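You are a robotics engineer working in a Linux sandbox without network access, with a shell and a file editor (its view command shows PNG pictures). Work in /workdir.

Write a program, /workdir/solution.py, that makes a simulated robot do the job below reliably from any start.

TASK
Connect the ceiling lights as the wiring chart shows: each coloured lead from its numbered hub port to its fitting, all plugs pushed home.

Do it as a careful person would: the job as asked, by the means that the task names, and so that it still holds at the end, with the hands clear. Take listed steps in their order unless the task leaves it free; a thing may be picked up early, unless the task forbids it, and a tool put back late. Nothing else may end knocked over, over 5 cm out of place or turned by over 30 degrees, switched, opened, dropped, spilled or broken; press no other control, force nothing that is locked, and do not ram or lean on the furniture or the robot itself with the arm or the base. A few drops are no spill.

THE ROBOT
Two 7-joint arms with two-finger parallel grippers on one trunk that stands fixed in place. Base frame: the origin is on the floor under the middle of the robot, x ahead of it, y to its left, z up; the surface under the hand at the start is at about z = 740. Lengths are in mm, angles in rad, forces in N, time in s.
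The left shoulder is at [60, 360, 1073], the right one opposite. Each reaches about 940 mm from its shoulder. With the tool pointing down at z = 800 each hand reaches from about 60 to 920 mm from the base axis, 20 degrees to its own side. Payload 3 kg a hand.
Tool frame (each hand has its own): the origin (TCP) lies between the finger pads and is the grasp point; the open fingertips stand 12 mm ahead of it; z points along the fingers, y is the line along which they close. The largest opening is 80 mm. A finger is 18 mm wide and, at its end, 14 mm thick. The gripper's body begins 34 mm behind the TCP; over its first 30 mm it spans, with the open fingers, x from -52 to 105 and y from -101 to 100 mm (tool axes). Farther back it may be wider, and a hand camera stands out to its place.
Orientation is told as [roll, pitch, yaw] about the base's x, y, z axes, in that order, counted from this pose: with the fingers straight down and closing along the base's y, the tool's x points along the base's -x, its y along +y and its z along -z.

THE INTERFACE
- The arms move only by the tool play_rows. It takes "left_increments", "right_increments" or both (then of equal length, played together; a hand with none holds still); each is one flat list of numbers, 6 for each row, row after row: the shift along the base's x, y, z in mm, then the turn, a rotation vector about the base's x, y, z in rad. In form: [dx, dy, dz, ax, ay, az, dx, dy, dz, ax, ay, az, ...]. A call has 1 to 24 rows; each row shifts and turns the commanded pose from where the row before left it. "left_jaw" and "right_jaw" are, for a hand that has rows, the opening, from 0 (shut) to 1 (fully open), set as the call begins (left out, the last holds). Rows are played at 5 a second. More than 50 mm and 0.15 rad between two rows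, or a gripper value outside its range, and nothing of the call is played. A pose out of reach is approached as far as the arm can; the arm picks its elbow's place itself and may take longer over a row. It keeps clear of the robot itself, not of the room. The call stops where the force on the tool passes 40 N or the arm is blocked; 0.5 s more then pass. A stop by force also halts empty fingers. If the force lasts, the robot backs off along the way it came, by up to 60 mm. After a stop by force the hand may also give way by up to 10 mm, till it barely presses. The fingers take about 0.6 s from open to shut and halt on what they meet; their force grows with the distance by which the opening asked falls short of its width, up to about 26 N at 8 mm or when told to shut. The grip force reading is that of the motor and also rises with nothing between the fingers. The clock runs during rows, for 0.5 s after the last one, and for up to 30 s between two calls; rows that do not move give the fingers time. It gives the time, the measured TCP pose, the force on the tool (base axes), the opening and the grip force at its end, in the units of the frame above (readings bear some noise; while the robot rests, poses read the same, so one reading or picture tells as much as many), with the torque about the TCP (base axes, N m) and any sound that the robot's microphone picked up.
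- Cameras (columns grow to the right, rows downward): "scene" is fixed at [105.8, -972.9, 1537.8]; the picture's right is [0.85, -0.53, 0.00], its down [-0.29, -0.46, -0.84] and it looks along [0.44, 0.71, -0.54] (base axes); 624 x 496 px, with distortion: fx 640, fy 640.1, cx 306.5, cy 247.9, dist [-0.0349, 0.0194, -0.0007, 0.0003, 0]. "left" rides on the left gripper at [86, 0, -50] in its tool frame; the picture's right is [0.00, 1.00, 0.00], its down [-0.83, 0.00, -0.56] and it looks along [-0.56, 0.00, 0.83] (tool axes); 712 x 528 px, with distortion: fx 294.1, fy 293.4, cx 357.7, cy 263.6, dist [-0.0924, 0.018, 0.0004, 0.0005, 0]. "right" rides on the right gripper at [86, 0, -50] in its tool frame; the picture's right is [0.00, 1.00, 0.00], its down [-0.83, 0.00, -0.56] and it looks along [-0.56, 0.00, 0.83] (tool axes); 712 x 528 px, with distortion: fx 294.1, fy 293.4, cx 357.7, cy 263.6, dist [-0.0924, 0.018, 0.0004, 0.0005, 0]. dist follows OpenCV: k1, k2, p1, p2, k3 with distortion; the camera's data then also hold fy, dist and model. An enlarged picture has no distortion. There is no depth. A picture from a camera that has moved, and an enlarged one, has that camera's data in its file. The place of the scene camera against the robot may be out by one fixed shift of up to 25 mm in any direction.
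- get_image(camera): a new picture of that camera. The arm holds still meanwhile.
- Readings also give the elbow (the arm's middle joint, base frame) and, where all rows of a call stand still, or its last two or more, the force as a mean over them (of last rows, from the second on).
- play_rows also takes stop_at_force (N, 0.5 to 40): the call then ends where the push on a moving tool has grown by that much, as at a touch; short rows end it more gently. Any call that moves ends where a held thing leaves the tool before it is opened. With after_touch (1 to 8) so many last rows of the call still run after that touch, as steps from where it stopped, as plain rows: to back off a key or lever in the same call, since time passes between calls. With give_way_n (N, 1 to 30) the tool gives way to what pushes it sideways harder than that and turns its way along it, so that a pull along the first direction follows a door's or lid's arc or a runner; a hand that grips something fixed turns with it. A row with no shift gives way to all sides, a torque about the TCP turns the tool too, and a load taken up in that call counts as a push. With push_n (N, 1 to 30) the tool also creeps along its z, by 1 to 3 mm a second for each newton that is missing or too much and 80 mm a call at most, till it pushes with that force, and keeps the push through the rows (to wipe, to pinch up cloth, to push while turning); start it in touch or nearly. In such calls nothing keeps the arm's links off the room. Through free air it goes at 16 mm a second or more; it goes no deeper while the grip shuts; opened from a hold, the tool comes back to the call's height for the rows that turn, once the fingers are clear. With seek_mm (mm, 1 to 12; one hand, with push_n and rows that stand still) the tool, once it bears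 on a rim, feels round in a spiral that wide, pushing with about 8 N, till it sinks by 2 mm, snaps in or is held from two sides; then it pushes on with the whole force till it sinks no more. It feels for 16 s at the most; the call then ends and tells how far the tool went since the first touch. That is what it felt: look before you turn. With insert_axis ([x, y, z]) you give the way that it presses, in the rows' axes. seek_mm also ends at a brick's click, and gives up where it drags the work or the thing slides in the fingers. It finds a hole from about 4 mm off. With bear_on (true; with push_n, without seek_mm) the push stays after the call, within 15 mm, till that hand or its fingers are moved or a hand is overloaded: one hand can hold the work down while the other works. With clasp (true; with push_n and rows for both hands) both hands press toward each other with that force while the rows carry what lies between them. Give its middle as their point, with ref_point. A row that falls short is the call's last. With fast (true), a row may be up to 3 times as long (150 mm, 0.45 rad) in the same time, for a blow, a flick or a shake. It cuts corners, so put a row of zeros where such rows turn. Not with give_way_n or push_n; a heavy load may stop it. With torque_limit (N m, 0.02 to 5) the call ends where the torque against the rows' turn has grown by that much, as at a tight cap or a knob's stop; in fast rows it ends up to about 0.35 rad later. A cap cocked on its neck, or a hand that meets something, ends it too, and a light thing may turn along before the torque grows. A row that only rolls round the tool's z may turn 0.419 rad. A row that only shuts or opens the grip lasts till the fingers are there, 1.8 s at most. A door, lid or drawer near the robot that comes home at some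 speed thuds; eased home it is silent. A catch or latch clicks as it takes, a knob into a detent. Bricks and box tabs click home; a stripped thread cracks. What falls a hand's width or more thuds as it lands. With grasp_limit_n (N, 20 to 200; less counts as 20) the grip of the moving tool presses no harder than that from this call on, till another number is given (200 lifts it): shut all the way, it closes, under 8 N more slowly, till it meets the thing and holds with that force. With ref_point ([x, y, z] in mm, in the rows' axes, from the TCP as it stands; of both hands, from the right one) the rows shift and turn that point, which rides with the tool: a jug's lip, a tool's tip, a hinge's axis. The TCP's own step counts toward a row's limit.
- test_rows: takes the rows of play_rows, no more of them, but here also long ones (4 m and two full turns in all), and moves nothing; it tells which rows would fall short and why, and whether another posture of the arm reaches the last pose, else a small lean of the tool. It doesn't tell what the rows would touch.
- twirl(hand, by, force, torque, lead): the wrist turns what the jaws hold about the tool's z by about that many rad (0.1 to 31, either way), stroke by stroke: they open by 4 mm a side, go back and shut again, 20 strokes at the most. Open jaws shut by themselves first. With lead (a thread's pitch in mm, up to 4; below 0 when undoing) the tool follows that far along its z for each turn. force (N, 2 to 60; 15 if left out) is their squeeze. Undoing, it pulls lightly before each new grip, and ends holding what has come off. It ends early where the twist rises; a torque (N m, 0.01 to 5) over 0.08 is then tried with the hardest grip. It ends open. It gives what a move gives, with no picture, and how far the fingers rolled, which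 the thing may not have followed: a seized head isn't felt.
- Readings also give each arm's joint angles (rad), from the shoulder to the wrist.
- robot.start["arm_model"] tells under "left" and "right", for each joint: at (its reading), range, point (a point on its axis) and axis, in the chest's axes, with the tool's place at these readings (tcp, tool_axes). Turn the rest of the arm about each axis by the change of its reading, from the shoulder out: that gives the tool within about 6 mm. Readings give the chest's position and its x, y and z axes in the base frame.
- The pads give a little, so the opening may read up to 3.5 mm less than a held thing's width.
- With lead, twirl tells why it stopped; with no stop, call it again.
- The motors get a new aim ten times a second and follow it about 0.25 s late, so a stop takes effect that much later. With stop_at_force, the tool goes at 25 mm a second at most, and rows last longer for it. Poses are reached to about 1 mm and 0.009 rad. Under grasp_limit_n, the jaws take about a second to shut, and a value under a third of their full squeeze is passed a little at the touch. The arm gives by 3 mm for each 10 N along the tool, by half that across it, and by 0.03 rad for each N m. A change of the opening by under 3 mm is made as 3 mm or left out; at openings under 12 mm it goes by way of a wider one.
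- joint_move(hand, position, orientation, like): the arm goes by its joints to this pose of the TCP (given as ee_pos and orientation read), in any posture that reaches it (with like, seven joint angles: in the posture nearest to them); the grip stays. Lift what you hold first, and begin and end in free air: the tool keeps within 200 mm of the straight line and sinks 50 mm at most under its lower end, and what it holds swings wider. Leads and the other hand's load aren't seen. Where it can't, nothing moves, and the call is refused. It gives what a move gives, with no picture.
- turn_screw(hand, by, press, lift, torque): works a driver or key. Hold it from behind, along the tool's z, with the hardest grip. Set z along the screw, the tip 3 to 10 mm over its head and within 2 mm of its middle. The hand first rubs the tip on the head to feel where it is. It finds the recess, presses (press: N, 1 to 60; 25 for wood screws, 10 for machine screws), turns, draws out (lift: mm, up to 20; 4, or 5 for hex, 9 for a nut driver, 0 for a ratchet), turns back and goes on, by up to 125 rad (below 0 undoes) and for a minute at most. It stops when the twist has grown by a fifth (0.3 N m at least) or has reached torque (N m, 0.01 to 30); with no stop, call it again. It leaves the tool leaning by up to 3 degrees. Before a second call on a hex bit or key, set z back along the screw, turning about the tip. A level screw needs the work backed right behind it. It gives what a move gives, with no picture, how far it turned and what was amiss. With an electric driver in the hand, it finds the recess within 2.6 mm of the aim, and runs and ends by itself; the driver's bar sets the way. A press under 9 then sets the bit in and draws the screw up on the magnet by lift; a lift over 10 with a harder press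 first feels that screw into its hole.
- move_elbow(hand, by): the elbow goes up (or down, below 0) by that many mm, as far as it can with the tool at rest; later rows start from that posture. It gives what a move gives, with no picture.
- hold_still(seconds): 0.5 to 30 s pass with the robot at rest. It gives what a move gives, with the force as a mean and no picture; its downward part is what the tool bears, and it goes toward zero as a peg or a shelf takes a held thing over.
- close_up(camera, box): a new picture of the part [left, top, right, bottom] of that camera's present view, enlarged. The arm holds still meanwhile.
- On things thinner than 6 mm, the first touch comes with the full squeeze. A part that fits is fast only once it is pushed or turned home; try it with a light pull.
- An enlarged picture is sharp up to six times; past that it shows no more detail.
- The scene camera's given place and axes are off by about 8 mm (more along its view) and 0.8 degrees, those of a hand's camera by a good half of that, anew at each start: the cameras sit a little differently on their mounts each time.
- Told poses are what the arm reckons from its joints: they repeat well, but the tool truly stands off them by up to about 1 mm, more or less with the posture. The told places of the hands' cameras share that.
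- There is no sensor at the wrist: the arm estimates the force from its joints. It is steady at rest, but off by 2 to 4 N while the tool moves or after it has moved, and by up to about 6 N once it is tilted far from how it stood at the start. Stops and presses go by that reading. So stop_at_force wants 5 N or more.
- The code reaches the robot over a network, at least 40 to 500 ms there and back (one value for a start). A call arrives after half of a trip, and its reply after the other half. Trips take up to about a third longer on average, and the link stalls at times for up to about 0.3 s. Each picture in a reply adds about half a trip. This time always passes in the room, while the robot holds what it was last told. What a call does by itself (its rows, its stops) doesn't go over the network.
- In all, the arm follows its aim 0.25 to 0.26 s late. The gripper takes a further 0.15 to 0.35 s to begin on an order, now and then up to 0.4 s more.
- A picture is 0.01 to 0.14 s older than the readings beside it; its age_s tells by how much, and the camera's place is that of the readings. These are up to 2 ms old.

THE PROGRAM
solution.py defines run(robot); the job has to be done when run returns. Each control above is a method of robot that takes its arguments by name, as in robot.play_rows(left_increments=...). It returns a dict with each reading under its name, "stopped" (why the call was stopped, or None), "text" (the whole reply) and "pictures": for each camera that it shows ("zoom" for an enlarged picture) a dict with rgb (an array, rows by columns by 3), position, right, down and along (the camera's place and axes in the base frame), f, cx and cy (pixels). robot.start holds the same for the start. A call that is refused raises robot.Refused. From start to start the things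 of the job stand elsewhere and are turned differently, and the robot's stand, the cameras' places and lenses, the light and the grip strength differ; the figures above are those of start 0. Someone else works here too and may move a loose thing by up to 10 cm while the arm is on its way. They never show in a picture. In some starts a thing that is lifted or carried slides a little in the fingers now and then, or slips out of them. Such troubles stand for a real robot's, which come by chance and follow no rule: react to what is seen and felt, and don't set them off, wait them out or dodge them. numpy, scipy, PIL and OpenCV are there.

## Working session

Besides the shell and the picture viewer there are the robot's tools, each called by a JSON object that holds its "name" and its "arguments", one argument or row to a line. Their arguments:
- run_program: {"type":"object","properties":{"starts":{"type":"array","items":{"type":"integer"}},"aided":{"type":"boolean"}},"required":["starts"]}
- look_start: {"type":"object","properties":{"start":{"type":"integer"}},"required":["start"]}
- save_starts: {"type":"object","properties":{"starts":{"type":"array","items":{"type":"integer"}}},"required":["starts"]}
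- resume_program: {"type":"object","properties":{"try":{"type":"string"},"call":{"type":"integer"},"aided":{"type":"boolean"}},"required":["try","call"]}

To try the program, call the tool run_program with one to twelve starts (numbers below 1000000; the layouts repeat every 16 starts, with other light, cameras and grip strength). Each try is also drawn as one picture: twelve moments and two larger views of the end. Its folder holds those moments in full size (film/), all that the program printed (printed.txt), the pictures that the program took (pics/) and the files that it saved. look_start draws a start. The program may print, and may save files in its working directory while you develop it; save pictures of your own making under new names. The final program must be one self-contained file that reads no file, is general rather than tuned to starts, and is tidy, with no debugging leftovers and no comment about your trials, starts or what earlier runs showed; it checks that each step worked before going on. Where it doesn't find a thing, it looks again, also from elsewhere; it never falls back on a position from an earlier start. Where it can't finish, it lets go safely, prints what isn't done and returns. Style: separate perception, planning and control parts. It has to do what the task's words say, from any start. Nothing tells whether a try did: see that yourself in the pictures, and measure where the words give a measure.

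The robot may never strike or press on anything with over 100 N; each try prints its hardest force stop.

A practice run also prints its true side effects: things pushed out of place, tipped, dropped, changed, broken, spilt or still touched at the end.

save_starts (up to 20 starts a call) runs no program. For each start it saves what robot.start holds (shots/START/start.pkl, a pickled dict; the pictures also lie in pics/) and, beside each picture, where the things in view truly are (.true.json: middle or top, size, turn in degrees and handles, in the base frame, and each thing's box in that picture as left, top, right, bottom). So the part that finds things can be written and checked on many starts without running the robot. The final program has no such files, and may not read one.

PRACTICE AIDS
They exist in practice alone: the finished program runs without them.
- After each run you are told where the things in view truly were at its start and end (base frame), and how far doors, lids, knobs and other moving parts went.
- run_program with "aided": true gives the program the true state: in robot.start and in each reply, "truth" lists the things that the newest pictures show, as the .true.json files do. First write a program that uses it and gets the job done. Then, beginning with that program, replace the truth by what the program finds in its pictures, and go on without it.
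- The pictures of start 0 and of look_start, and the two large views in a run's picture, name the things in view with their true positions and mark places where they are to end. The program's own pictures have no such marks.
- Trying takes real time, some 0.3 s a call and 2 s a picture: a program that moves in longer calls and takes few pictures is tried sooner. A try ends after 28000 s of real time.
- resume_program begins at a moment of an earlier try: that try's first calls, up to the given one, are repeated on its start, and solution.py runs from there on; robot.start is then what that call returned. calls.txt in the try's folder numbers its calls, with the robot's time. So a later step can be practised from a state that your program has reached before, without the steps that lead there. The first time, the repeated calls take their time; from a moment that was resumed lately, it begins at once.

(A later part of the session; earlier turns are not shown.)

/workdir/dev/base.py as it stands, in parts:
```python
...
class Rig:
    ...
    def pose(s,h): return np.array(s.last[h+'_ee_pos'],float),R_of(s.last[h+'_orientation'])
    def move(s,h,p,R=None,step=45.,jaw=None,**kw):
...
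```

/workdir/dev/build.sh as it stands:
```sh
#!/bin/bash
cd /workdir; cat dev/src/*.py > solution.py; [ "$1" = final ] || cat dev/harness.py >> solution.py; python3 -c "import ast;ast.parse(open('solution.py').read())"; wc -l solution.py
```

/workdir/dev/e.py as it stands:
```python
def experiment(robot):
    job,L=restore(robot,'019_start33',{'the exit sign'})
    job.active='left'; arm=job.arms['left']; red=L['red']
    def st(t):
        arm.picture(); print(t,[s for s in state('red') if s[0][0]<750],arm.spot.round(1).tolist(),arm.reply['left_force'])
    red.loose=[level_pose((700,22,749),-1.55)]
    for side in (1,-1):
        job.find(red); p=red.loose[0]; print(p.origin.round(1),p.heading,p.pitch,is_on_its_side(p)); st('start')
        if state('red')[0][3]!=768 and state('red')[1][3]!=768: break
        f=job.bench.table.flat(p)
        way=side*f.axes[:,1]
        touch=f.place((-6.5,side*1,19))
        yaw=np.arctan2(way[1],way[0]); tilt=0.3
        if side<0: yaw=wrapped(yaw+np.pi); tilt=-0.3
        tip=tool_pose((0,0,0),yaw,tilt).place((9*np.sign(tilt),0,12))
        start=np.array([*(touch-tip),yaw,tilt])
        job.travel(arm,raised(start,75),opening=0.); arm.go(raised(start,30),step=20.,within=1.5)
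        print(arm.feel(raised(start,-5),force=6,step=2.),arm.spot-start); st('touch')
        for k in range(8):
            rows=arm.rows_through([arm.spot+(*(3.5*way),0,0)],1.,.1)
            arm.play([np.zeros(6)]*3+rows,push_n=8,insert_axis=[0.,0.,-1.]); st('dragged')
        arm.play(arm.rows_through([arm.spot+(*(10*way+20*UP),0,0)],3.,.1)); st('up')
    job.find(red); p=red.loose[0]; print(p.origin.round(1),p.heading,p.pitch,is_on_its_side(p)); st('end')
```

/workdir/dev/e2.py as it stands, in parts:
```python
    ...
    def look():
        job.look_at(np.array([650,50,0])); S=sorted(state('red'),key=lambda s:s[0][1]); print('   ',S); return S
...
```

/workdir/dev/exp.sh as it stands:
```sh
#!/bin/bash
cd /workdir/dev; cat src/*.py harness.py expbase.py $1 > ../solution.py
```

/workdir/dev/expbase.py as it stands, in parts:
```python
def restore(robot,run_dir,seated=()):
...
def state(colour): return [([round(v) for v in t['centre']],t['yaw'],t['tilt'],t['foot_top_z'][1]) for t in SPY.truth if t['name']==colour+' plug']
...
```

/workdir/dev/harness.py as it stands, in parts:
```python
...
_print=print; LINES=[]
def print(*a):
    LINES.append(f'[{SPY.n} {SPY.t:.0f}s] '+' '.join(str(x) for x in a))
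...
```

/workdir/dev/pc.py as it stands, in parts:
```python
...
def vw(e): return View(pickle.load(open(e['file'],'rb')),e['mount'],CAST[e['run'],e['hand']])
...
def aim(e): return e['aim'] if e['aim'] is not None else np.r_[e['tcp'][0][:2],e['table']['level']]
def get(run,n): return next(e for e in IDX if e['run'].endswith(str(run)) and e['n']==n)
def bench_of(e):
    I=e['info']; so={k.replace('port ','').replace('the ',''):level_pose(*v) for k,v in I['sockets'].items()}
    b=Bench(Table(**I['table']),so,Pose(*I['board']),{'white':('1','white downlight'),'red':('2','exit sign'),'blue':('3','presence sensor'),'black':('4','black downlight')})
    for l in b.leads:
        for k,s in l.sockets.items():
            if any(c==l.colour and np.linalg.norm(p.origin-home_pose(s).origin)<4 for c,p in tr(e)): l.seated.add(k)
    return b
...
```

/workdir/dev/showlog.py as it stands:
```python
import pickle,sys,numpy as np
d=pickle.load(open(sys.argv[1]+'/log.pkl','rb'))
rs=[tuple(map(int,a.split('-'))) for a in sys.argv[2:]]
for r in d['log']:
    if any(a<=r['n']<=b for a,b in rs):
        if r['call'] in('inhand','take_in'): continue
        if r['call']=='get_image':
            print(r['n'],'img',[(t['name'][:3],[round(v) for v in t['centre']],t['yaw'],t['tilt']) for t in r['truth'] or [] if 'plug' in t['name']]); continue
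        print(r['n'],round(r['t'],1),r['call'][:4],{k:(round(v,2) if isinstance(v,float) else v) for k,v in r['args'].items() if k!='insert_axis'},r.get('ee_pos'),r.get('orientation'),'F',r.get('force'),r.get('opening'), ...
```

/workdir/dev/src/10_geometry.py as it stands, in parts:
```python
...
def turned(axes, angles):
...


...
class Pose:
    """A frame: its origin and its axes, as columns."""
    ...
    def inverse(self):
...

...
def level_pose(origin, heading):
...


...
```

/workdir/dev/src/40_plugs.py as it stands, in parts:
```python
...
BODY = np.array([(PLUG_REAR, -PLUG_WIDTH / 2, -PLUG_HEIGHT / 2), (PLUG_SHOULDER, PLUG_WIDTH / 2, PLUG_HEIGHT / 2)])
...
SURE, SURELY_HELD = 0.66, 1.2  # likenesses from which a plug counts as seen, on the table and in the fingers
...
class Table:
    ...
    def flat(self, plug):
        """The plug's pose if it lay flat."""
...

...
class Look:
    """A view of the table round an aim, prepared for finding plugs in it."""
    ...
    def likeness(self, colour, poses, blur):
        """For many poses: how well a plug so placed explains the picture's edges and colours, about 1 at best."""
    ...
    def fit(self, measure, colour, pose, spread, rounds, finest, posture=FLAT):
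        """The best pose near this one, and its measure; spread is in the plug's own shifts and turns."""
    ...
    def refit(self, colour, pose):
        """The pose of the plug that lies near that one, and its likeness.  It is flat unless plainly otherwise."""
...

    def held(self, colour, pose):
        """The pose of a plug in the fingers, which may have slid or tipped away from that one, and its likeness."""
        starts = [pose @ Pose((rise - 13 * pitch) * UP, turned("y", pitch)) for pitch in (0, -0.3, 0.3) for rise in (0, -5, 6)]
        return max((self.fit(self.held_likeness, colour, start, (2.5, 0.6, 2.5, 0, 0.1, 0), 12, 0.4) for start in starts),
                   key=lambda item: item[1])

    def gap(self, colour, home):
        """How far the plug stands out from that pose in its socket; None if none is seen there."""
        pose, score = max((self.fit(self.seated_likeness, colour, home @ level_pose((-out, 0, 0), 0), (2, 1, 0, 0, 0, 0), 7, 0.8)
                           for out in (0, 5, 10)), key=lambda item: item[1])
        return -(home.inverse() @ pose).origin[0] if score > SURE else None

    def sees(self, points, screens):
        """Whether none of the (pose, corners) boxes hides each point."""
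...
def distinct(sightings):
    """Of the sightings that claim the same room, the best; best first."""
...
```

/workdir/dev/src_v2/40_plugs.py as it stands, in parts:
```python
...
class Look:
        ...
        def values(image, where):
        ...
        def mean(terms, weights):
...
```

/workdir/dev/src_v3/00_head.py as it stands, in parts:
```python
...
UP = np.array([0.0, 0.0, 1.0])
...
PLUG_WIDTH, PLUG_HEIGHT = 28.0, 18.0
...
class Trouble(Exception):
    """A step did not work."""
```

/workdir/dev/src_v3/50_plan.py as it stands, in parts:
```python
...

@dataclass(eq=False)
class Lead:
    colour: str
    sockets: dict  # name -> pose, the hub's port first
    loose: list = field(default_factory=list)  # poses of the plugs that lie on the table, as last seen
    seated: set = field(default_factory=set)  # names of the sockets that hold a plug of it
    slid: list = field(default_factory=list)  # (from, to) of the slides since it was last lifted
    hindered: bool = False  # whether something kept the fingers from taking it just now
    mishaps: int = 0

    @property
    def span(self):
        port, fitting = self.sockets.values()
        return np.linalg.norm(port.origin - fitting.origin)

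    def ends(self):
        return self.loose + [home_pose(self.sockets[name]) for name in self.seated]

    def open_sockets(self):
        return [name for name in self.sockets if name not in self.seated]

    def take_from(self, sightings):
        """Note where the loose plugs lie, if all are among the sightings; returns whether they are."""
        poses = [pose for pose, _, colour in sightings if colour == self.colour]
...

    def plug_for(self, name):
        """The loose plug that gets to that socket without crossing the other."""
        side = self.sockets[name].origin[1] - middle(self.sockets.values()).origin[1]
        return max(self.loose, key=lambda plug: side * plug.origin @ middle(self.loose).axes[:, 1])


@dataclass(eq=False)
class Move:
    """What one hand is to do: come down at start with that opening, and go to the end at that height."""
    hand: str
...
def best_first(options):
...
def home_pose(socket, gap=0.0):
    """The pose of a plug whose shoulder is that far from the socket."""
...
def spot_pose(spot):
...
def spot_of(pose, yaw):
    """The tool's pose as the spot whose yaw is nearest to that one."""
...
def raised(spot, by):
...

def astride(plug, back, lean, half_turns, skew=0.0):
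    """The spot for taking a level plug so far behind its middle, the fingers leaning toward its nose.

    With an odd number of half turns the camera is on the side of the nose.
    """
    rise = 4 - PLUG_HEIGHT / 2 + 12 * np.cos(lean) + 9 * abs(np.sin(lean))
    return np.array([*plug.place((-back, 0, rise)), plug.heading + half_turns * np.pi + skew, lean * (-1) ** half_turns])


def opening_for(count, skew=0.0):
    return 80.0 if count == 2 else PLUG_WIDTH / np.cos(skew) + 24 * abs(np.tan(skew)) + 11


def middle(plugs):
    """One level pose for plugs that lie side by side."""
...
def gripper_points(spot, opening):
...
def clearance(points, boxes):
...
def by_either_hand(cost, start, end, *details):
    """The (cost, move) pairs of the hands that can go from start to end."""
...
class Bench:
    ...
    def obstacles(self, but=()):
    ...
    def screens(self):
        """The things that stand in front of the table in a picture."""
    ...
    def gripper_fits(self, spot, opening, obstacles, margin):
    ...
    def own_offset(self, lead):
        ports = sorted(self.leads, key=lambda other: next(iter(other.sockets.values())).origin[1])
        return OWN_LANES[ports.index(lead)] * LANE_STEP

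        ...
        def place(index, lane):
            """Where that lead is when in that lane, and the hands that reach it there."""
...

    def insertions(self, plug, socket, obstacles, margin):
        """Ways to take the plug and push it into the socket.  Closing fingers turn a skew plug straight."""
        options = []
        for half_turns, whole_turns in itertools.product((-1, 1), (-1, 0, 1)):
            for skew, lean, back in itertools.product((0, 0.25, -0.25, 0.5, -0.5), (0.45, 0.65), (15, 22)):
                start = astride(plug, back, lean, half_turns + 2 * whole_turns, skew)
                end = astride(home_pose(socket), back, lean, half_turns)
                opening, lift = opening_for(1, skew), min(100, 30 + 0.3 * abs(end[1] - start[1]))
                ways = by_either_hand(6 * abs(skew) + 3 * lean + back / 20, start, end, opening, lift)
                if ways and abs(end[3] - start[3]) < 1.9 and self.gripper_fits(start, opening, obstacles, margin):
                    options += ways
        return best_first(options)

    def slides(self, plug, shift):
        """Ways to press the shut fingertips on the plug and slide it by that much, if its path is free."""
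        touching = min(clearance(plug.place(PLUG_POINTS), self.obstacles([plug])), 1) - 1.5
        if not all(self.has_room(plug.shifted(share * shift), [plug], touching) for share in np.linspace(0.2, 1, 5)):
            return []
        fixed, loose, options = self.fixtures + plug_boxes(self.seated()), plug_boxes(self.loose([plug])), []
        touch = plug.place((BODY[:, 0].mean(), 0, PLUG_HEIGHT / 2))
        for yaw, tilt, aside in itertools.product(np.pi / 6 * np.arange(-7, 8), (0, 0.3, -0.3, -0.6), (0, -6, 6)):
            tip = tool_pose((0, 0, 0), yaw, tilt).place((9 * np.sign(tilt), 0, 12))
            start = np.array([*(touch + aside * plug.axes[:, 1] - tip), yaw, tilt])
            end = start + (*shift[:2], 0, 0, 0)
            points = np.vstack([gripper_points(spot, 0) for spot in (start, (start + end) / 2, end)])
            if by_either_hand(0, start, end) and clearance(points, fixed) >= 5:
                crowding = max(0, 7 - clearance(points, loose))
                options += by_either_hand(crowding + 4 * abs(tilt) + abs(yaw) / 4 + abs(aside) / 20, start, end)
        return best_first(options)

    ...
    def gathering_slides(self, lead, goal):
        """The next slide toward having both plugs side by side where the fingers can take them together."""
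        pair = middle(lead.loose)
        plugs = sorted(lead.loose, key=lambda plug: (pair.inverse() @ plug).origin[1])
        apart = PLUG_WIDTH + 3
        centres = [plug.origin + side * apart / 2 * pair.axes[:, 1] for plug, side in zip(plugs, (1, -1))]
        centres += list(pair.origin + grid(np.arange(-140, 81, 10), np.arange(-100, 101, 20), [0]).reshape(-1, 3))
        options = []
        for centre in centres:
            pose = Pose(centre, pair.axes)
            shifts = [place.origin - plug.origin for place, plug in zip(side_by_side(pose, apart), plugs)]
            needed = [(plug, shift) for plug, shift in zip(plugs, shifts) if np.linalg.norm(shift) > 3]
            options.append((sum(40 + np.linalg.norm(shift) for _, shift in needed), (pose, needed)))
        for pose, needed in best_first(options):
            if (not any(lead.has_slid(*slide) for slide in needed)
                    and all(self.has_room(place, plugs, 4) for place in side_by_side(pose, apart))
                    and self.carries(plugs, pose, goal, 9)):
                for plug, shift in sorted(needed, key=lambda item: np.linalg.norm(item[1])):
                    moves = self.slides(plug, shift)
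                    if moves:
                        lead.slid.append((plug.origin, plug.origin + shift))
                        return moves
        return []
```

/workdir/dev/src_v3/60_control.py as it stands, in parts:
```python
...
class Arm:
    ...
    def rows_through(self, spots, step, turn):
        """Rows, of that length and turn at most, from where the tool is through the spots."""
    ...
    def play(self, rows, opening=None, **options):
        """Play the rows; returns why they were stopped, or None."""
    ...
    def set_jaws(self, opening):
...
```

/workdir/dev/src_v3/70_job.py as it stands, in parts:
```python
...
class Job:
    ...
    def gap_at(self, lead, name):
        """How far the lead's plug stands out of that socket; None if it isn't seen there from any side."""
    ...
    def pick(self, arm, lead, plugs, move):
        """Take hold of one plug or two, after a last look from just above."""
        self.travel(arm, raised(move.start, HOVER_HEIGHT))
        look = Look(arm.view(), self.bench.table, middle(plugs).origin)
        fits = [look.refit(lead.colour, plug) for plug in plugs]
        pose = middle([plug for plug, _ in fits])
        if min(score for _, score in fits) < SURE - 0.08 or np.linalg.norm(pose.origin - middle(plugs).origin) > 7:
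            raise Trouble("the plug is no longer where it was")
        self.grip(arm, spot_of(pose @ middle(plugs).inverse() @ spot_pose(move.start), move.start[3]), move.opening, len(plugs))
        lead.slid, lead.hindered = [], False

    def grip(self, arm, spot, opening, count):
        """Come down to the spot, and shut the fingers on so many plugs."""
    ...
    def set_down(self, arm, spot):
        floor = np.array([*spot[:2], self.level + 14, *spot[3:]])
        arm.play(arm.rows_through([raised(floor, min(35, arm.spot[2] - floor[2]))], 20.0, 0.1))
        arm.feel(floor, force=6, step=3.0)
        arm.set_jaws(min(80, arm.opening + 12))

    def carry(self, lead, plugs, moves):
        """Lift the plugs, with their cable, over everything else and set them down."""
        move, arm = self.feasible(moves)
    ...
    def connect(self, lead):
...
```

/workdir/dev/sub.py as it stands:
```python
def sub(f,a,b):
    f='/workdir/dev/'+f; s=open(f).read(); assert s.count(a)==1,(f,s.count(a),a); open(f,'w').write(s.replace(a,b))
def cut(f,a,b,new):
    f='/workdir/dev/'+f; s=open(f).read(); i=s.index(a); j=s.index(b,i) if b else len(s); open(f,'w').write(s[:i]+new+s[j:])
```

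{"name": "resume_program", "arguments": {
  "try": "019_start33",
  "call": 239,
  "aided": true
}}

```text
start 33: the program ran to its end; ended at 571 s after 55 calls; force stops 0; side effects: none; picture: runs/024_start33/film.png
truly, at the start (base frame, mm): white lead middle [677.0, -289.0, 744.0]; white plug middle [694.0, -136.0, 749.0], turned 31.0 degrees; white plug middle [645.0, -166.0, 749.0], turned 32.0 degrees; red lead middle [843.0, -299.0, 785.0]; red plug middle [716.0, -315.0, 749.0], turned 109.0 degrees; red plug middle [735.0, -369.0, 749.0], turned 109.0 degrees; blue lead middle [842.0, 385.0, 744.0]; blue plug middle [716.0, 363.0, 749.0], turned 89.0 degrees; blue plug middle [715.0, 305.0, 749.0], turned 89.0 degrees; black lead middle [705.0, 142.0, 744.0]; black plug middle [678.0, -10.0, 749.0], turned -179.0 degrees; black plug middle [736.0, -9.0, 749.0], turned -179.0 degrees
truly, at the end (base frame, mm): white lead middle [535.0, 260.0, 742.0]; white plug middle [656.0, 176.0, 749.0], turned -85.0 degrees; white plug middle [652.0, 206.0, 749.0], turned -95.0 degrees; red lead middle [612.0, 190.0, 757.0]; red plug middle [699.0, 23.0, 754.0], turned -123.0 degrees; red plug middle [761.0, 297.0, 770.0], turned -89.0 degrees; blue lead middle [530.0, -140.0, 744.0]; blue plug middle [653.0, -98.0, 750.0], turned -88.0 degrees; blue plug middle [654.0, -69.0, 749.0], turned -91.0 degrees; black lead middle [501.0, -194.0, 734.0]; black plug middle [652.0, -207.0, 749.0], turned -89.0 degrees; black plug middle [650.0, -179.0, 749.0], turned -91.0 degrees; wiring chart middle [1008.0, -119.0, 873.0], turned -78.0 degrees
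189775 -0.30649917 -0.00114294 -0.00199893]
[7 509s] touch [([701, 22, 754], 134.0, 90, 768.0)] [705.3, 29.5, 782.0, 0.0, 0.3] [-0.3, -1.2, 0.7]
[9 511s] dragged [([704, 21, 754], -168.0, 90, 768.0)] [708.3, 28.1, 781.9, 0.0, 0.3] [-2.8, -1.9, 7.9]
[11 514s] dragged [([708, 21, 754], -176.0, 90, 768.0)] [712.5, 28.6, 781.8, 0.0, 0.3] [-3.1, -0.6, 7.9]
[13 516s] dragged [([711, 21, 754], -176.0, 90, 768.0)] [716.0, 28.7, 782.0, 0.0, 0.3] [-3.0, -0.4, 8.5]
[15 518s] dragged [([715, 22, 754], -174.0, 90, 768.0)] [719.9, 29.0, 782.1, 0.0, 0.3] [-2.8, -0.4, 9.0]
[17 520s] dragged [([718, 22, 754], -179.0, 90, 768.0)] [722.9, 29.1, 781.9, 0.0, 0.3] [-3.1, -0.2, 9.1]
[19 522s] dragged [([722, 21, 754], -177.0, 90, 768.0)] [726.6, 28.3, 782.0, 0.0, 0.3] [-3.9, 0.0, 8.3]
[21 524s] dragged [([725, 21, 754], 165.0, 90, 768.0)] [730.2, 28.6, 782.0, 0.0, 0.3] [-4.1, -0.7, 8.4]
[23 526s] dragged [([729, 21, 754], 169.0, 90, 768.0)] [733.6, 28.4, 782.1, 0.0, 0.3] [-3.4, 0.0, 8.2]
[25 528s] up [([730, 27, 754], -71.0, 90, 768.0)] [743.1, 30.4, 797.0, 0.0, 0.3] [-0.6, -0.2, -1.1]
[28 531s] [732.8  26.9 749.2] -1.4492823046875298 0.0 False
[29 531s] start [([730, 27, 754], -71.0, 90, 768.0)] [679.4, 22.6, 895.4, -0.0, -0.1] [-0.1, 0.4, -0.5]
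[32 544s] True [-0.01941044 -0.37509289  0.19350083 -0.00292872  0.00299893]
[33 544s] touch [([731, 27, 754], -172.0, 90, 768.0)] [726.0, 32.2, 782.5, 0.1, -0.3] [-0.3, 0.3, 0.9]
[35 546s] dragged [([729, 27, 754], 36.0, 90, 768.0)] [724.6, 32.0, 782.4, 0.1, -0.3] [1.4, 1.8, 7.2]
[37 549s] dragged [([726, 26, 754], 12.0, 90, 768.0)] [721.4, 31.4, 782.2, 0.1, -0.3] [2.8, 1.3, 8.0]
[39 551s] dragged [([723, 26, 754], 17.0, 90, 768.0)] [717.7, 30.7, 782.3, 0.1, -0.3] [2.4, 1.7, 8.4]
[41 553s] dragged [([718, 25, 754], 32.0, 90, 768.0)] [713.5, 30.2, 782.4, 0.1, -0.3] [2.6, 1.5, 6.9]
[43 555s] dragged [([716, 25, 754], 16.0, 90, 768.0)] [710.6, 29.8, 782.4, 0.1, -0.3] [2.4, 2.1, 8.0]
[45 557s] dragged [([712, 25, 754], 18.0, 90, 768.0)] [706.9, 29.6, 782.5, 0.1, -0.3] [2.9, 2.0, 7.7]
[47 559s] dragged [([709, 24, 754], 20.0, 90, 768.0)] [703.5, 29.2, 782.4, 0.1, -0.3] [3.4, 1.7, 7.2]
[49 561s] dragged [([705, 24, 754], 20.0, 90, 768.0)] [700.4, 28.7, 782.5, 0.1, -0.3] [2.9, 2.3, 8.5]
[51 564s] up [([699, 23, 754], -123.0, 90, 768.0)] [687.5, 27.6, 796.0, 0.1, -0.3] [1.3, 1.9, -0.2]
[54 566s] [698.6  23.9 754.2] -1.4363029049386353 0.0 True
[55 566s] end [([699, 23, 754], -123.0, 90, 768.0)] [712.9, 26.7, 894.2, -0.0, -0.1] [0.1, 0.0, 0.2]
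```

```bash
cd /workdir/dev; python - <<'E'
from sub import *
sub('e.py','side*1,19','side*5.5,19')
sub('e.py',"tilt=0.3\n","tilt=-0.6\n")
sub('e.py',"tilt=-0.3\n","tilt=0.6\n")
sub('e.py',"3.5*way","4.5*way")
E
./exp.sh e.py
```

```text
(no output)
```

{"name": "resume_program", "arguments": {
  "try": "019_start33",
  "call": 239,
  "aided": true
}}

```text
start 33: the program ran to its end; ended at 505 s after 6 calls; force stops 0; side effects: none; picture: runs/025_start33/film.png
truly, at the start (base frame, mm): white lead middle [677.0, -289.0, 744.0]; white plug middle [694.0, -136.0, 749.0], turned 31.0 degrees; white plug middle [645.0, -166.0, 749.0], turned 32.0 degrees; red lead middle [843.0, -299.0, 785.0]; red plug middle [716.0, -315.0, 749.0], turned 109.0 degrees; red plug middle [735.0, -369.0, 749.0], turned 109.0 degrees; blue lead middle [842.0, 385.0, 744.0]; blue plug middle [716.0, 363.0, 749.0], turned 89.0 degrees; blue plug middle [715.0, 305.0, 749.0], turned 89.0 degrees; black lead middle [705.0, 142.0, 744.0]; black plug middle [678.0, -10.0, 749.0], turned -179.0 degrees; black plug middle [736.0, -9.0, 749.0], turned -179.0 degrees
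truly, at the end (base frame, mm): white lead middle [535.0, 259.0, 742.0]; white plug middle [656.0, 176.0, 749.0], turned -85.0 degrees; white plug middle [652.0, 206.0, 749.0], turned -94.0 degrees; red lead middle [615.0, 195.0, 757.0]; red plug middle [700.0, 22.0, 754.0], turned -91.0 degrees; red plug middle [761.0, 297.0, 770.0], turned -89.0 degrees; blue lead middle [530.0, -140.0, 744.0]; blue plug middle [653.0, -98.0, 750.0], turned -88.0 degrees; blue plug middle [654.0, -69.0, 749.0], turned -91.0 degrees; black lead middle [501.0, -194.0, 734.0]; black plug middle [652.0, -207.0, 749.0], turned -89.0 degrees; black plug middle [650.0, -179.0, 749.0], turned -91.0 degrees; wiring chart middle [1008.0, -119.0, 873.0], turned -78.0 degrees
[2 497s] [699.2  22.4 754.2] -1.5290661702315538 0.0 True
[3 497s] start [([700, 22, 754], -91.0, 90, 768.0)] [680.5, 21.6, 895.4, 0.0, -0.1] [0.0, 0.0, 0.2]
[6 505s] Traceback (most recent call last):
  File "solution.py", line 1582, in run
    try: experiment(robot)
         ~~~~~~~~~~^^^^^^^
  File "solution.py", line 1604, in experiment
    job.travel(arm,raised(start,75),opening=0.); arm.go(raised(start,30),step=20.,within=1.5)
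    ~~~~~~~~~~^^^^^^^^^^^^^^^^^^^^^^^^^^^^^^^^^
  File "solution.py", line 1141, in travel
    arm.go(*rest, opening=opening)
    ~~~~~~^^^^^^^^^^^^^^^^^^^^^^^^
  File "solution.py", line 1041, in go
    raise Trouble(f"the {self.hand} arm cannot get there")
<run_path>.Trouble: the left arm cannot get there
```

```bash
cd /workdir/dev; python - <<'E'
from sub import *
sub('e.py','for side in (1,-1)','for side in (-1,)')
E
./exp.sh e.py
```

```text
(no output)
```

{"name": "resume_program", "arguments": {
  "try": "019_start33",
  "call": 239,
  "aided": true
}}

```text
start 33: the program ran to its end; ended at 539 s after 29 calls; force stops 0; side effects: none; picture: runs/026_start33/film.png
truly, at the start (base frame, mm): white lead middle [677.0, -289.0, 744.0]; white plug middle [694.0, -136.0, 749.0], turned 31.0 degrees; white plug middle [645.0, -166.0, 749.0], turned 32.0 degrees; red lead middle [843.0, -299.0, 785.0]; red plug middle [716.0, -315.0, 749.0], turned 109.0 degrees; red plug middle [735.0, -369.0, 749.0], turned 109.0 degrees; blue lead middle [842.0, 385.0, 744.0]; blue plug middle [716.0, 363.0, 749.0], turned 89.0 degrees; blue plug middle [715.0, 305.0, 749.0], turned 89.0 degrees; black lead middle [705.0, 142.0, 744.0]; black plug middle [678.0, -10.0, 749.0], turned -179.0 degrees; black plug middle [736.0, -9.0, 749.0], turned -179.0 degrees
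truly, at the end (base frame, mm): white lead middle [535.0, 259.0, 742.0]; white plug middle [656.0, 176.0, 749.0], turned -85.0 degrees; white plug middle [652.0, 206.0, 749.0], turned -94.0 degrees; red lead middle [616.0, 197.0, 757.0]; red plug middle [711.0, 38.0, 754.0], turned -105.0 degrees; red plug middle [761.0, 297.0, 770.0], turned -89.0 degrees; blue lead middle [530.0, -140.0, 744.0]; blue plug middle [653.0, -98.0, 750.0], turned -88.0 degrees; blue plug middle [654.0, -69.0, 749.0], turned -91.0 degrees; black lead middle [501.0, -194.0, 734.0]; black plug middle [652.0, -207.0, 749.0], turned -89.0 degrees; black plug middle [650.0, -179.0, 749.0], turned -91.0 degrees; wiring chart middle [1008.0, -119.0, 873.0], turned -78.0 degrees
[2 497s] [699.2  22.4 754.2] -1.5290661702315538 0.0 True
[3 497s] start [([700, 22, 754], -91.0, 90, 768.0)] [680.5, 21.6, 895.4, 0.0, -0.1] [0.0, 0.0, 0.2]
[6 510s] True [ 0.23432889 -0.31339745 -0.86858908 -0.00873016  0.001     ]
[7 510s] touch [([700, 22, 754], -167.0, 90, 768.0)] [694.3, 28.4, 782.3, 0.0, 0.6] [0.2, -2.0, 1.0]
[9 512s] dragged [([698, 22, 755], 2.0, 90, 770.0)] [690.4, 28.3, 782.6, 0.0, 0.6] [1.5, -2.5, 9.4]
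[11 515s] dragged [([695, 22, 756], 2.0, 90, 772.0)] [685.1, 28.0, 782.0, 0.0, 0.6] [0.3, -0.7, 7.7]
[13 517s] dragged [([701, 24, 756], 6.0, 90, 772.0)] [680.7, 28.2, 776.9, 0.0, 0.6] [0.5, -1.2, 2.2]
[15 519s] dragged [([709, 27, 756], 10.0, 90, 773.0)] [676.1, 28.9, 766.1, 0.0, 0.6] [1.0, -1.2, 1.3]
[17 522s] dragged [([711, 38, 754], -105.0, 90, 768.0)] [673.6, 28.6, 754.4, 0.0, 0.6] [3.9, -0.8, 7.1]
[19 524s] dragged [([711, 38, 754], -105.0, 90, 768.0)] [670.9, 29.2, 754.4, 0.0, 0.6] [7.4, 0.0, 8.6]
[21 526s] dragged [([711, 38, 754], -105.0, 90, 768.0)] [666.5, 29.4, 754.4, 0.0, 0.6] [7.1, 1.3, 8.0]
[23 528s] dragged [([711, 38, 754], -105.0, 90, 768.0)] [661.9, 29.9, 754.2, 0.0, 0.6] [7.2, 0.1, 8.1]
[25 531s] up [([711, 38, 754], -105.0, 90, 768.0)] [648.3, 28.7, 768.6, 0.0, 0.6] [0.1, -0.7, -0.7]
[28 534s] [712.5  37.9 749.2] -1.4382473119053245 0.0 False
[29 534s] end [([711, 38, 754], -105.0, 90, 768.0)] [679.3, 21.9, 895.6, 0.0, -0.1] [-1.4, 0.1, 0.3]
```

```bash
cd /workdir/dev; cat > t3.py <<'E'
from sub import *
cut('src/40_plugs.py','    def held(','    def gap(','''    def held(self, colour, pose):
        """The pose of a plug in the fingers, which may have slid or tipped away from that one, and its likeness."""
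        fits = []
        for _ in range(3):
            for pitch, rise in itertools.product((0, -0.3, 0.3), (0, -5, 6)):
                start = pose @ Pose((rise - 13 * pitch) * UP, turned("y", pitch))
                fits.append(self.fit(self.held_likeness, colour, start, (2.5, 0.6, 2.5, 0, 0.1, 0), 12, 0.4))
            before, (pose, score) = pose, max(fits, key=lambda item: item[1])
            if np.linalg.norm(pose.origin - before.origin) < 4:
                break
        return pose, score

''')
cut('src/50_plan.py','    def plug_for(','\n\n@dataclass(eq=False)\nclass Move','''    def plug_for(self, name):
        """The loose plug that gets to that socket without crossing the other.

        A plug with its nose in the air goes to the port, though: only the low hub leaves room for its grasp.
        """
        side = np.sign(self.sockets[name].origin[1] - middle(self.sockets.values()).origin[1])
        low = 1 if self.sockets[name] is self.port else -1
        return max(self.loose, key=lambda plug: side * plug.origin @ middle(self.loose).axes[:, 1] + 400 * low * plug.pitch)
''')
sub('src/50_plan.py','''    @property
    def span(self):''','''    @property
    def port(self):
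        return next(iter(self.sockets.values()))

    @property
    def span(self):''')
sub('src/50_plan.py','next(iter(other.sockets.values())).origin[1]','other.port.origin[1]')
cut('src/50_plan.py','def astride(','def opening_for','''def astride(plug, back, lean, half_turns, skew=0.0, spare=4.0):
    """The spot for taking a plug so far behind its middle, the fingers leaning toward its nose.

    The fingertips stay so much over its underside.  With an odd number of half turns the camera is on the nose's side.
    """
    rise = spare - PLUG_HEIGHT / 2 + 12 * np.cos(lean) + 9 * abs(np.sin(lean))
    return np.array([*plug.place((-back, 0, rise)), plug.heading + half_turns * np.pi + skew,
                     (lean + plug.pitch) * (-1) ** half_turns])


''')
cut('src/50_plan.py','    def insertions(','    def slides(','''    def insertions(self, plug, socket, obstacles, margin):
        """Ways to take the plug and push it into the socket.  Closing fingers turn a skew plug straight.

        A plug with its nose in the air is taken high and steeply, or the gripper would press on its arched cable.
        """
        leans, spare = ((0, 0.25, 0.45), 8.0) if plug.pitch > 0.1 else ((0.45, 0.65), 4.0)
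        options = []
        for half_turns, lean, back in itertools.product((-1, 1), leans, (15, 22)):
            end = astride(home_pose(socket), back, lean, half_turns, 0, spare)
            if not self.gripper_fits(end, PLUG_WIDTH, self.fixtures, 3):
                continue
            for whole_turns, skew in itertools.product((-1, 0, 1), (0, 0.25, -0.25, 0.5, -0.5)):
                start = astride(plug, back, lean, half_turns + 2 * whole_turns, skew, spare)
                opening, lift = opening_for(1, skew), min(100, 30 + 0.3 * abs(end[1] - start[1]))
                ways = by_either_hand(6 * abs(skew) + 3 * lean + back / 20, start, end, opening, lift)
                if ways and abs(end[3] - start[3]) < 1.9 and self.gripper_fits(start, opening, obstacles, margin):
                    options += ways
        return best_first(options)

''')
sub('src/50_plan.py','''        touch = plug.place((BODY[:, 0].mean(), 0, PLUG_HEIGHT / 2))
''','''        flat = self.table.flat(plug)
        touch = flat.place((BODY[:, 0].mean(), 0, PLUG_HEIGHT / 2))
''')
sub('src/50_plan.py','aside * plug.axes[:, 1] - tip','aside * flat.axes[:, 1] - tip')
sub('src/50_plan.py','''            shifts = [place.origin - plug.origin for place''','''            shifts = [(place.origin - plug.origin) * (1, 1, 0) for place''')
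sub('src/50_plan.py','''        pair = middle(lead.loose)
        plugs = sorted''','''        pair = self.table.flat(middle(lead.loose))
        plugs = sorted''')
sub('src/50_plan.py','''centres = [plug.origin + side * apart / 2 * pair.axes[:, 1] for''','''centres = [self.table.flat(plug).origin + side * apart / 2 * pair.axes[:, 1] for''')
cut('src/70_job.py','''        fits = [look.refit(lead.colour, plug) for plug in plugs]''','''        lead.slid, lead.hindered = [], False''','''        fits = [look.refit(lead.colour, plug) for plug in plugs]
        expected, seen = (self.bench.table.flat(middle(poses)) for poses in (plugs, [plug for plug, _ in fits]))
        if min(score for _, score in fits) < SURE - 0.08 or np.linalg.norm(seen.origin - expected.origin) > 7:
            raise Trouble("the plug is no longer where it was")
        spot = spot_of(seen @ expected.inverse() @ spot_pose(move.start), move.start[3])
        self.grip(arm, spot, move.opening, len(plugs))
''')
sub('src/70_job.py','''        arm.set_jaws(min(80, arm.opening + 12))
''','''        arm.set_jaws(min(80, arm.opening + 12))
        arm.play(arm.rows_through([raised(arm.spot, 16)], 8.0, 0.1))
        arm.set_jaws(80)
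''')
E
python t3.py; ./build.sh; python - <<'E'
from pc import *
e=get('start33',214); b=bench_of(e); L=Look(vw(e),b.table,aim(e))
F=distinct(L.plugs('red',190,b.screens())); print([(p.origin,p.pitch,s) for p,s,_ in F])
for l in b.leads:
    for k,s in l.sockets.items():
        print(k,[(lean,back,round(clearance(gripper_points(astride(home_pose(s),back,lean,1,0,sp),28),b.fixtures),1)) for lean,sp in ((0,8),(.25,8),(.45,4),(.65,4)) for back in (15,22)])
red=b.leads[1]
for m in b.insertions(F[0][0],red.port,b.obstacles(),3)[:4]: print(m)
E
```

```text
1591 solution.py
[(array([641.04,  31.7 , 754.27]), np.float64(0.19999999999999998), np.float64(0.8829070836847478))]
port 1 [(0, 15, np.float64(-3.0)), (0, 22, np.float64(3.5)), (0.25, 15, np.float64(10.1)), (0.25, 22, np.float64(16.5)), (0.45, 15, np.float64(15.2)), (0.45, 22, np.float64(22.2)), (0.65, 15, np.float64(14.1)), (0.65, 22, np.float64(21.1))]
the white downlight [(0, 15, np.float64(-16.0)), (0, 22, np.float64(-16.0)), (0.25, 15, np.float64(6.7)), (0.25, 22, np.float64(7.6)), (0.45, 15, np.float64(13.2)), (0.45, 22, np.float64(20.2)), (0.65, 15, np.float64(12.1)), (0.65, 22, np.float64(19.1))]
port 2 [(0, 15, np.float64(11.0)), (0, 22, np.float64(11.5)), (0.25, 15, np.float64(14.9)), (0.25, 22, np.float64(19.9)), (0.45, 15, np.float64(15.2)), (0.45, 22, np.float64(22.2)), (0.65, 15, np.float64(14.1)), (0.65, 22, np.float64(21.1))]
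the exit sign [(0, 15, np.float64(-16.0)), (0, 22, np.float64(-16.0)), (0.25, 15, np.float64(6.7)), (0.25, 22, np.float64(7.6)), (0.45, 15, np.float64(13.2)), (0.45, 22, np.float64(20.2)), (0.65, 15, np.float64(12.1)), (0.65, 22, np.float64(19.1))]
port 3 [(0, 15, np.float64(11.0)), (0, 22, np.float64(11.5)), (0.25, 15, np.float64(14.9)), (0.25, 22, np.float64(19.9)), (0.45, 15, np.float64(15.2)), (0.45, 22, np.float64(22.2)), (0.65, 15, np.float64(14.1)), (0.65, 22, np.float64(21.1))]
the presence sensor [(0, 15, np.float64(-16.0)), (0, 22, np.float64(-16.0)), (0.25, 15, np.float64(6.7)), (0.25, 22, np.float64(7.6)), (0.45, 15, np.float64(13.2)), (0.45, 22, np.float64(20.2)), (0.65, 15, np.float64(12.1)), (0.65, 22, np.float64(19.1))]
port 4 [(0, 15, np.float64(-3.0)), (0, 22, np.float64(3.5)), (0.25, 15, np.float64(10.1)), (0.25, 22, np.float64(16.5)), (0.45, 15, np.float64(15.2)), (0.45, 22, np.float64(22.2)), (0.65, 15, np.float64(14.1)), (0.65, 22, np.float64(21.1))]
the black downlight [(0, 15, np.float64(-16.0)), (0, 22, np.float64(-16.0)), (0.25, 15, np.float64(6.7)), (0.25, 22, np.float64(7.6)), (0.45, 15, np.float64(13.2)), (0.45, 22, np.float64(20.2)), (0.65, 15, np.float64(12.1)), (0.65, 22, np.float64(19.1))]
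Move(hand='left', start=array([631.51,  45.64, 762.07,  -4.11,  -0.2 ]), end=array([745.55,  24.66, 781.93,  -3.14,  -0.  ]), opening=np.float64(39.0), lift=np.float64(36.29168358969012))
Move(hand='right', start=array([631.51,  45.64, 762.07,   2.17,  -0.2 ]), end=array([745.55,  24.66, 781.93,   3.14,  -0.  ]), opening=np.float64(39.0), lift=np.float64(36.29168358969012))
Move(hand='left', start=array([627.64,  51.3 , 760.68,  -4.11,  -0.2 ]), end=array([738.55,  24.64, 781.93,  -3.14,  -0.  ]), opening=np.float64(39.0), lift=np.float64(37.99706075515489))
Move(hand='right', start=array([627.64,  51.3 , 760.68,   2.17,  -0.2 ]), end=array([738.55,  24.64, 781.93,   3.14,  -0.  ]), opening=np.float64(39.0), lift=np.float64(37.99706075515489))
```

```bash
cd /workdir/dev; cat > e.py <<'E'
def experiment(robot):
    job,L=restore(robot,'019_start33',{'the exit sign'})
    job.active='left'; arm=job.arms['left']; red=L['red']
    red.loose=[level_pose((640,32,749),-1.)]
    job.connect(red); print(job.gap_at(red,'port 2'),state('red'))
    _print([l for l in LINES if 'inhand' in l])
E
./exp.sh e.py
```

```text
(no output)
```

{"name": "resume_program", "arguments": {
  "try": "019_start33",
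  "call": 213,
  "aided": true
}}

```text
start 33: the program ran to its end; ended at 502 s after 29 calls; force stops 0; side effects: none; picture: runs/027_start33/film.png
truly, at the start (base frame, mm): white lead middle [677.0, -289.0, 744.0]; white plug middle [694.0, -136.0, 749.0], turned 31.0 degrees; white plug middle [645.0, -166.0, 749.0], turned 32.0 degrees; red lead middle [843.0, -299.0, 785.0]; red plug middle [716.0, -315.0, 749.0], turned 109.0 degrees; red plug middle [735.0, -369.0, 749.0], turned 109.0 degrees; blue lead middle [842.0, 385.0, 744.0]; blue plug middle [716.0, 363.0, 749.0], turned 89.0 degrees; blue plug middle [715.0, 305.0, 749.0], turned 89.0 degrees; black lead middle [705.0, 142.0, 744.0]; black plug middle [678.0, -10.0, 749.0], turned -179.0 degrees; black plug middle [736.0, -9.0, 749.0], turned -179.0 degrees
truly, at the end (base frame, mm): white lead middle [535.0, 259.0, 742.0]; white plug middle [656.0, 176.0, 749.0], turned -85.0 degrees; white plug middle [652.0, 206.0, 749.0], turned -94.0 degrees; red lead middle [642.0, 161.0, 788.0]; red plug middle [761.0, 26.0, 770.0], turned -90.0 degrees; red plug middle [761.0, 297.0, 770.0], turned -89.0 degrees; blue lead middle [530.0, -140.0, 744.0]; blue plug middle [653.0, -98.0, 750.0], turned -88.0 degrees; blue plug middle [654.0, -69.0, 749.0], turned -91.0 degrees; black lead middle [501.0, -194.0, 734.0]; black plug middle [652.0, -207.0, 749.0], turned -89.0 degrees; black plug middle [650.0, -179.0, 749.0], turned -91.0 degrees; wiring chart middle [1008.0, -119.0, 873.0], turned -78.0 degrees
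['[12 461s]    inhand fit ([0.1, 0.9, -0.6], 3) 1.7 true ([0.7, 0.4, -0.9], 1)', '[20 480s]    inhand fit ([0.4, 0.2, 0.5], 2) 1.71 true ([0.7, 0.8, -0.2], 1)']
[2 436s] insert red port 2 [629.63, 46.08, 762.91, -4.13, -0.35]
[17 477s]    gap 10.9 1 4.1  0 3.2 
[17 477s]    no snap
[23 491s]    gap 10.7 1 -1.4 snap
[29 502s] -0.3765965197534342 [([761, 26, 770], -90.0, 90, 779.0), ([761, 297, 770], -89.0, 90, 779.0)]
```

```bash
cd /workdir; python dev/showlog.py runs/027_start33 12-24 | cut -c1-330 | sed "s/('whi[^)]*)//g; s/('bl[^)]*)//g"; python dev/showlog.py runs/019_start33 521-532 | cut -c1-230 | grep -v img; grep -h 'gap' runs/01[389]*/lines.txt | sed 's/.*gap//' | awk '{printf "%s |", $0}'
```

```text
12 img [, , ('red', [717, 24, 771], -90.0, 89), ('red', [761, 297, 770], -90.0, 90), , , , ]
13 463.0 play {} [725.9, 24.9, 781.1] [0.0, -0.007, -3.136] F [-1.3, -0.1, -0.6] 27.2 43.2   
14 463.8 play {} [727.0, 24.8, 783.5] [0.004, 0.004, -3.136] F [-1.0, 0.5, -0.8] 27.2 42.8   
15 465.7 play {'stop_at_force': 6} [734.6, 24.7, 782.9] [-0.003, 0.003, -3.136] F [-1.4, 0.7, 0.1] 27.2 43.1 stopped in row 7 (left hand): the force on the tool changed by as much as was asked; the commanded pose now li  
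16 474.1 play {'push_n': 20, 'seek_mm': 5} [741.4, 27.7, 784.3] [0.037, -0.037, 3.094] F [-1.6, -0.2, -0.4] 27.2 42.7 stopped in row 10 (left hand): it sank and bears again, or is held from two sides; the commanded pose is now t  
17 476.7 play {'push_n': 25} [742.3, 27.3, 784.3] [0.033, -0.045, 3.1] F [-24.8, 6.6, 5.8] 27.2 43.1   
18 478.6 play {} [707.8, 25.2, 782.6] [0.004, 0.005, 3.135] F [0.5, 0.0, -1.0] 26.9 43.5   
19 479.6 play {} [700.3, 24.0, 783.3] [0.0, -0.003, -3.131] F [1.0, 0.0, -1.1] 26.9 42.3   
20 img [, , ('red', [716, 25, 771], -89.0, 89), ('red', [761, 297, 770], -89.0, 90), , , , ]
21 481.6 play {} [724.9, 24.5, 781.4] [0.002, 0.04, -3.14] F [-0.9, 0.2, -0.9] 26.9 43.3   
22 483.6 play {'stop_at_force': 6} [734.0, 24.8, 780.8] [-0.005, 0.044, -3.14] F [-0.6, 1.5, -1.3] 26.9 43.0 stopped in row 7 (left hand): the force on the tool changed by as much as was asked; the commanded pose now li  
23 491.3 play {'push_n': 20, 'seek_mm': 5} [746.1, 26.0, 781.9] [0.021, 0.017, 3.142] F [-3.2, 0.4, 0.0] 26.9 42.4 stopped in row 10 (left hand): it sank and bears again, or is held from two sides; the commanded pose is now t snap 
24 493.1 play {'left_jaw': 0.45} [746.0, 26.0, 781.8] [0.021, 0.017, 3.142] F [-1.1, 0.7, -0.1] 36.0 0.0   
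522 1044.2 play {} [720.6, -183.6, 780.9] [-0.002, 0.454, 3.14] F [-0.3, 0.1, -0.1] 27.2 42.9   
523 1046.3 play {'stop_at_force': 6} [728.1, -183.1, 780.7] [0.009, 0.445, -3.138] F [-0.4, 0.4, -1.1] 27.2 43.3 stopped in row 7 (right hand): the force on the tool changed by as much as was asked; the commanded pose now l  
524 1051.3 play {'push_n': 20, 'seek_mm': 5} [734.2, -183.1, 784.5] [0.005, 0.44, -3.131] F [-0.9, -0.1, -1.8] 27.2 42.9 stopped in row 10 (right hand): it sank and bears again, or is held from two sides; the commanded pose is now
525 1053.9 play {'push_n': 25} [734.7, -182.9, 784.8] [0.002, 0.431, -3.135] F [-25.3, -1.4, 4.1] 27.2 42.7   
526 1055.8 play {} [702.3, -182.7, 780.4] [0.007, 0.456, -3.133] F [1.5, 0.7, -0.5] 27.2 43.3   
527 1056.8 play {} [694.6, -183.7, 780.3] [-0.007, 0.45, -3.138] F [1.1, 0.8, -0.3] 27.2 42.6   
529 1058.8 play {} [719.7, -183.3, 781.1] [0.003, 0.52, 3.142] F [-0.1, -0.5, -0.7] 27.2 43.3   
530 1061.2 play {'stop_at_force': 6} [732.5, -182.6, 780.9] [0.002, 0.522, -3.142] F [2.7, 1.8, -1.8] 27.2 42.7 stopped in row 9 (right hand): the force on the tool changed by as much as was asked; the commanded pose now l  
531 1063.8 play {'push_n': 25} [739.8, -182.4, 781.0] [0.005, 0.518, -3.14] F [-24.8, -1.8, 4.1] 27.2 43.2  snap 
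532 1066.2 play {'right_jaw': 0.45} [739.7, -182.4, 781.0] [0.005, 0.518, -3.138] F [-1.1, 0.0, -0.5] 36.0 0.0   
 5.0 1 -2.5 snap | 7.5 1 -0.7 snap | 4.3 1 -1.6 snap | 10.8 2 4.2  1 3.0  | 8.6 1 3.8  2 2.5  | 9.3 2 -2.3 snap | 9.0 1 -0.0 snap | 12.6 2 -0.6 snap | 10.7 2 -1.9 snap | 16.3 2 11.4  1 11.4  | 6.2 1 -1.4 snap | 9.6 2 -1.5 snap | 4.1 1 -1.7 snap | 5.6 1 -0.2 snap | 7.6 1 -2.2 snap | 4.3 1 -2.1 snap | 11.5 2 -1.7 snap | 10.5 2 -1.6 snap | 11.3 2 0.2 snap | 9.2 2 -2.7 snap | 7.0 1 -0.5 snap | 7.7 1 -0.3 snap | 10.1 2 -0.7 snap | 5.6 1 -0.4 snap | 9.4 2 -1.7 snap | 11.1 2 -0.8 snap | 11.4 2 -1.8 snap | 8.4 1 -1.2 snap | 11.2 2 -0.4 snap | 6.6 1 -1.0 snap | 9.9 2 -3.3 snap | 6.9 1 -1.7 snap | 6.0 1 -0.2 snap | 4.9 1 -0.6 snap | 8.5 1 -0.0 snap | 3.8 1 -1.6 snap | 12.1 2 -0.9 snap | 3.6 1 -1.6 snap | 6.4 1 -1.6 snap | 4.6 1 -0.8 snap | 10.5 2 -1.0 snap | 5.1 1 -0.8 snap | 4.8 1 -1.3 snap | 7.9 1 -1.3 snap | 4.9 1 -3.2 snap | 10.0 2 -1.5 snap | 6.3 1 -1.4 snap | 8.2 1 -0.3 snap | 4.4 1 -1.7 snap | 12.3 2 0.3 snap | 7.6 1 -3.7 snap | 8.9 1 -2.7 snap | 9.9 2 -1.5 snap | 6.4 1 -1.3 snap | 9.9 2 -1.3 snap | 12.2 2 0.5 snap | 12.0 2 0.1 snap | 11.4 2 -0.1 snap | 7.9 1 -0.2 snap | 11.5 2 -0.0 snap | 12.5 2 0.1 snap | 10.1 2 -1.3 snap | 11.7 2 -0.2 snap | 12.6 2 0.9 snap | 5.4 1 -0.6 snap | 11.6 2 -0.1 snap | 10.6 2 -0.5 snap | 13.1 2 1.2 snap | 10.8 2 -0.7 snap | 6.6 1 0.6 snap | 8.7 1 0.8 snap | 11.0 2 -0.0 snap | 6.0 1 -1.2 snap | 7.3 1 -0.6 snap | 6.7 1 0.5 snap | 10.6 2 -1.1 snap | 11.2 2 -0.0 snap | 7.1 1 -1.0 snap | 10.2 2 -1.0 snap | 10.6 2 -1.2 snap | 10.9 2 -1.2 snap | 6.8 1 -1.2 snap | 6.4 1 -1.6 snap | 6.1 1 -1.4 snap | 4.9 1 -0.7 snap | 11.8 2 -0.3 snap | 10.7 2 3.1  1 -1.3 snap | 10.4 2 -1.4 snap | 5.9 1 -2.7 snap | 7.9 1 -1.8 snap | 10.2 2 -1.5 snap | 7.3 1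 -0.6 snap | 10.5 2 -1.2 snap | 10.7 2 -0.8 snap | 10.2 2 -1.0 snap | 9.4 2 2.0  1 1.3  | 7.1 1 -1.1 snap | 7.8 1 -0.7 snap | 7.4 1 -0.1 snap | 9.2 2 0.2 snap | 7.8 1 -0.9 snap | 10.5 2 -1.5 snap | 10.5 2 -0.6 snap | 8.0 0 -3.4 snap | 5.8 0 -2.2 snap | 13.0 1 0.2 snap | 12.7 1 6.0  0 5.6  | 11.4 1 -0.5 snap | 8.2 0 -3.1 snap | 3.2 0 -2.6 snap | 13.2 1 3.8  0 -0.2 snap | 12.5 1 5.3  0 1.1 snap | 5.2 0 -1.0 snap | 10.8 1 0.9  0 -1.6 snap | 5.5 0 -0.9 snap | 7.8 0 -1.8 snap | 5.7 0 -1.6 snap | 12.1 1 -1.1 snap | 10.3 1 -1.3 snap | 10.7 1 -0.7 snap | 10.2 1 -1.7 snap | 11.3 1 -1.8 snap | 7.9 0 0.1 snap | 5.2 0 -0.5 snap | 12.9 1 -0.1 snap | 7.7 0 -0.2 snap | 10.5 1 -0.7 snap | 11.7 1 0.2 snap | 2.7 0 -2.4 snap | 15.0 1 15.0  0 14.9  | 6.5 0 -1.6 snap | 9.6 1 -1.7 snap | 11.7 1 -1.6 snap | 6.6 0 -1.4 snap | 5.0 0 -1.9 snap | 11.1 1 5.0  0 4.5  | 6.6 0 -0.7 snap |
```

```bash
cd /workdir/dev; ./build.sh
```

```text
1591 solution.py
```

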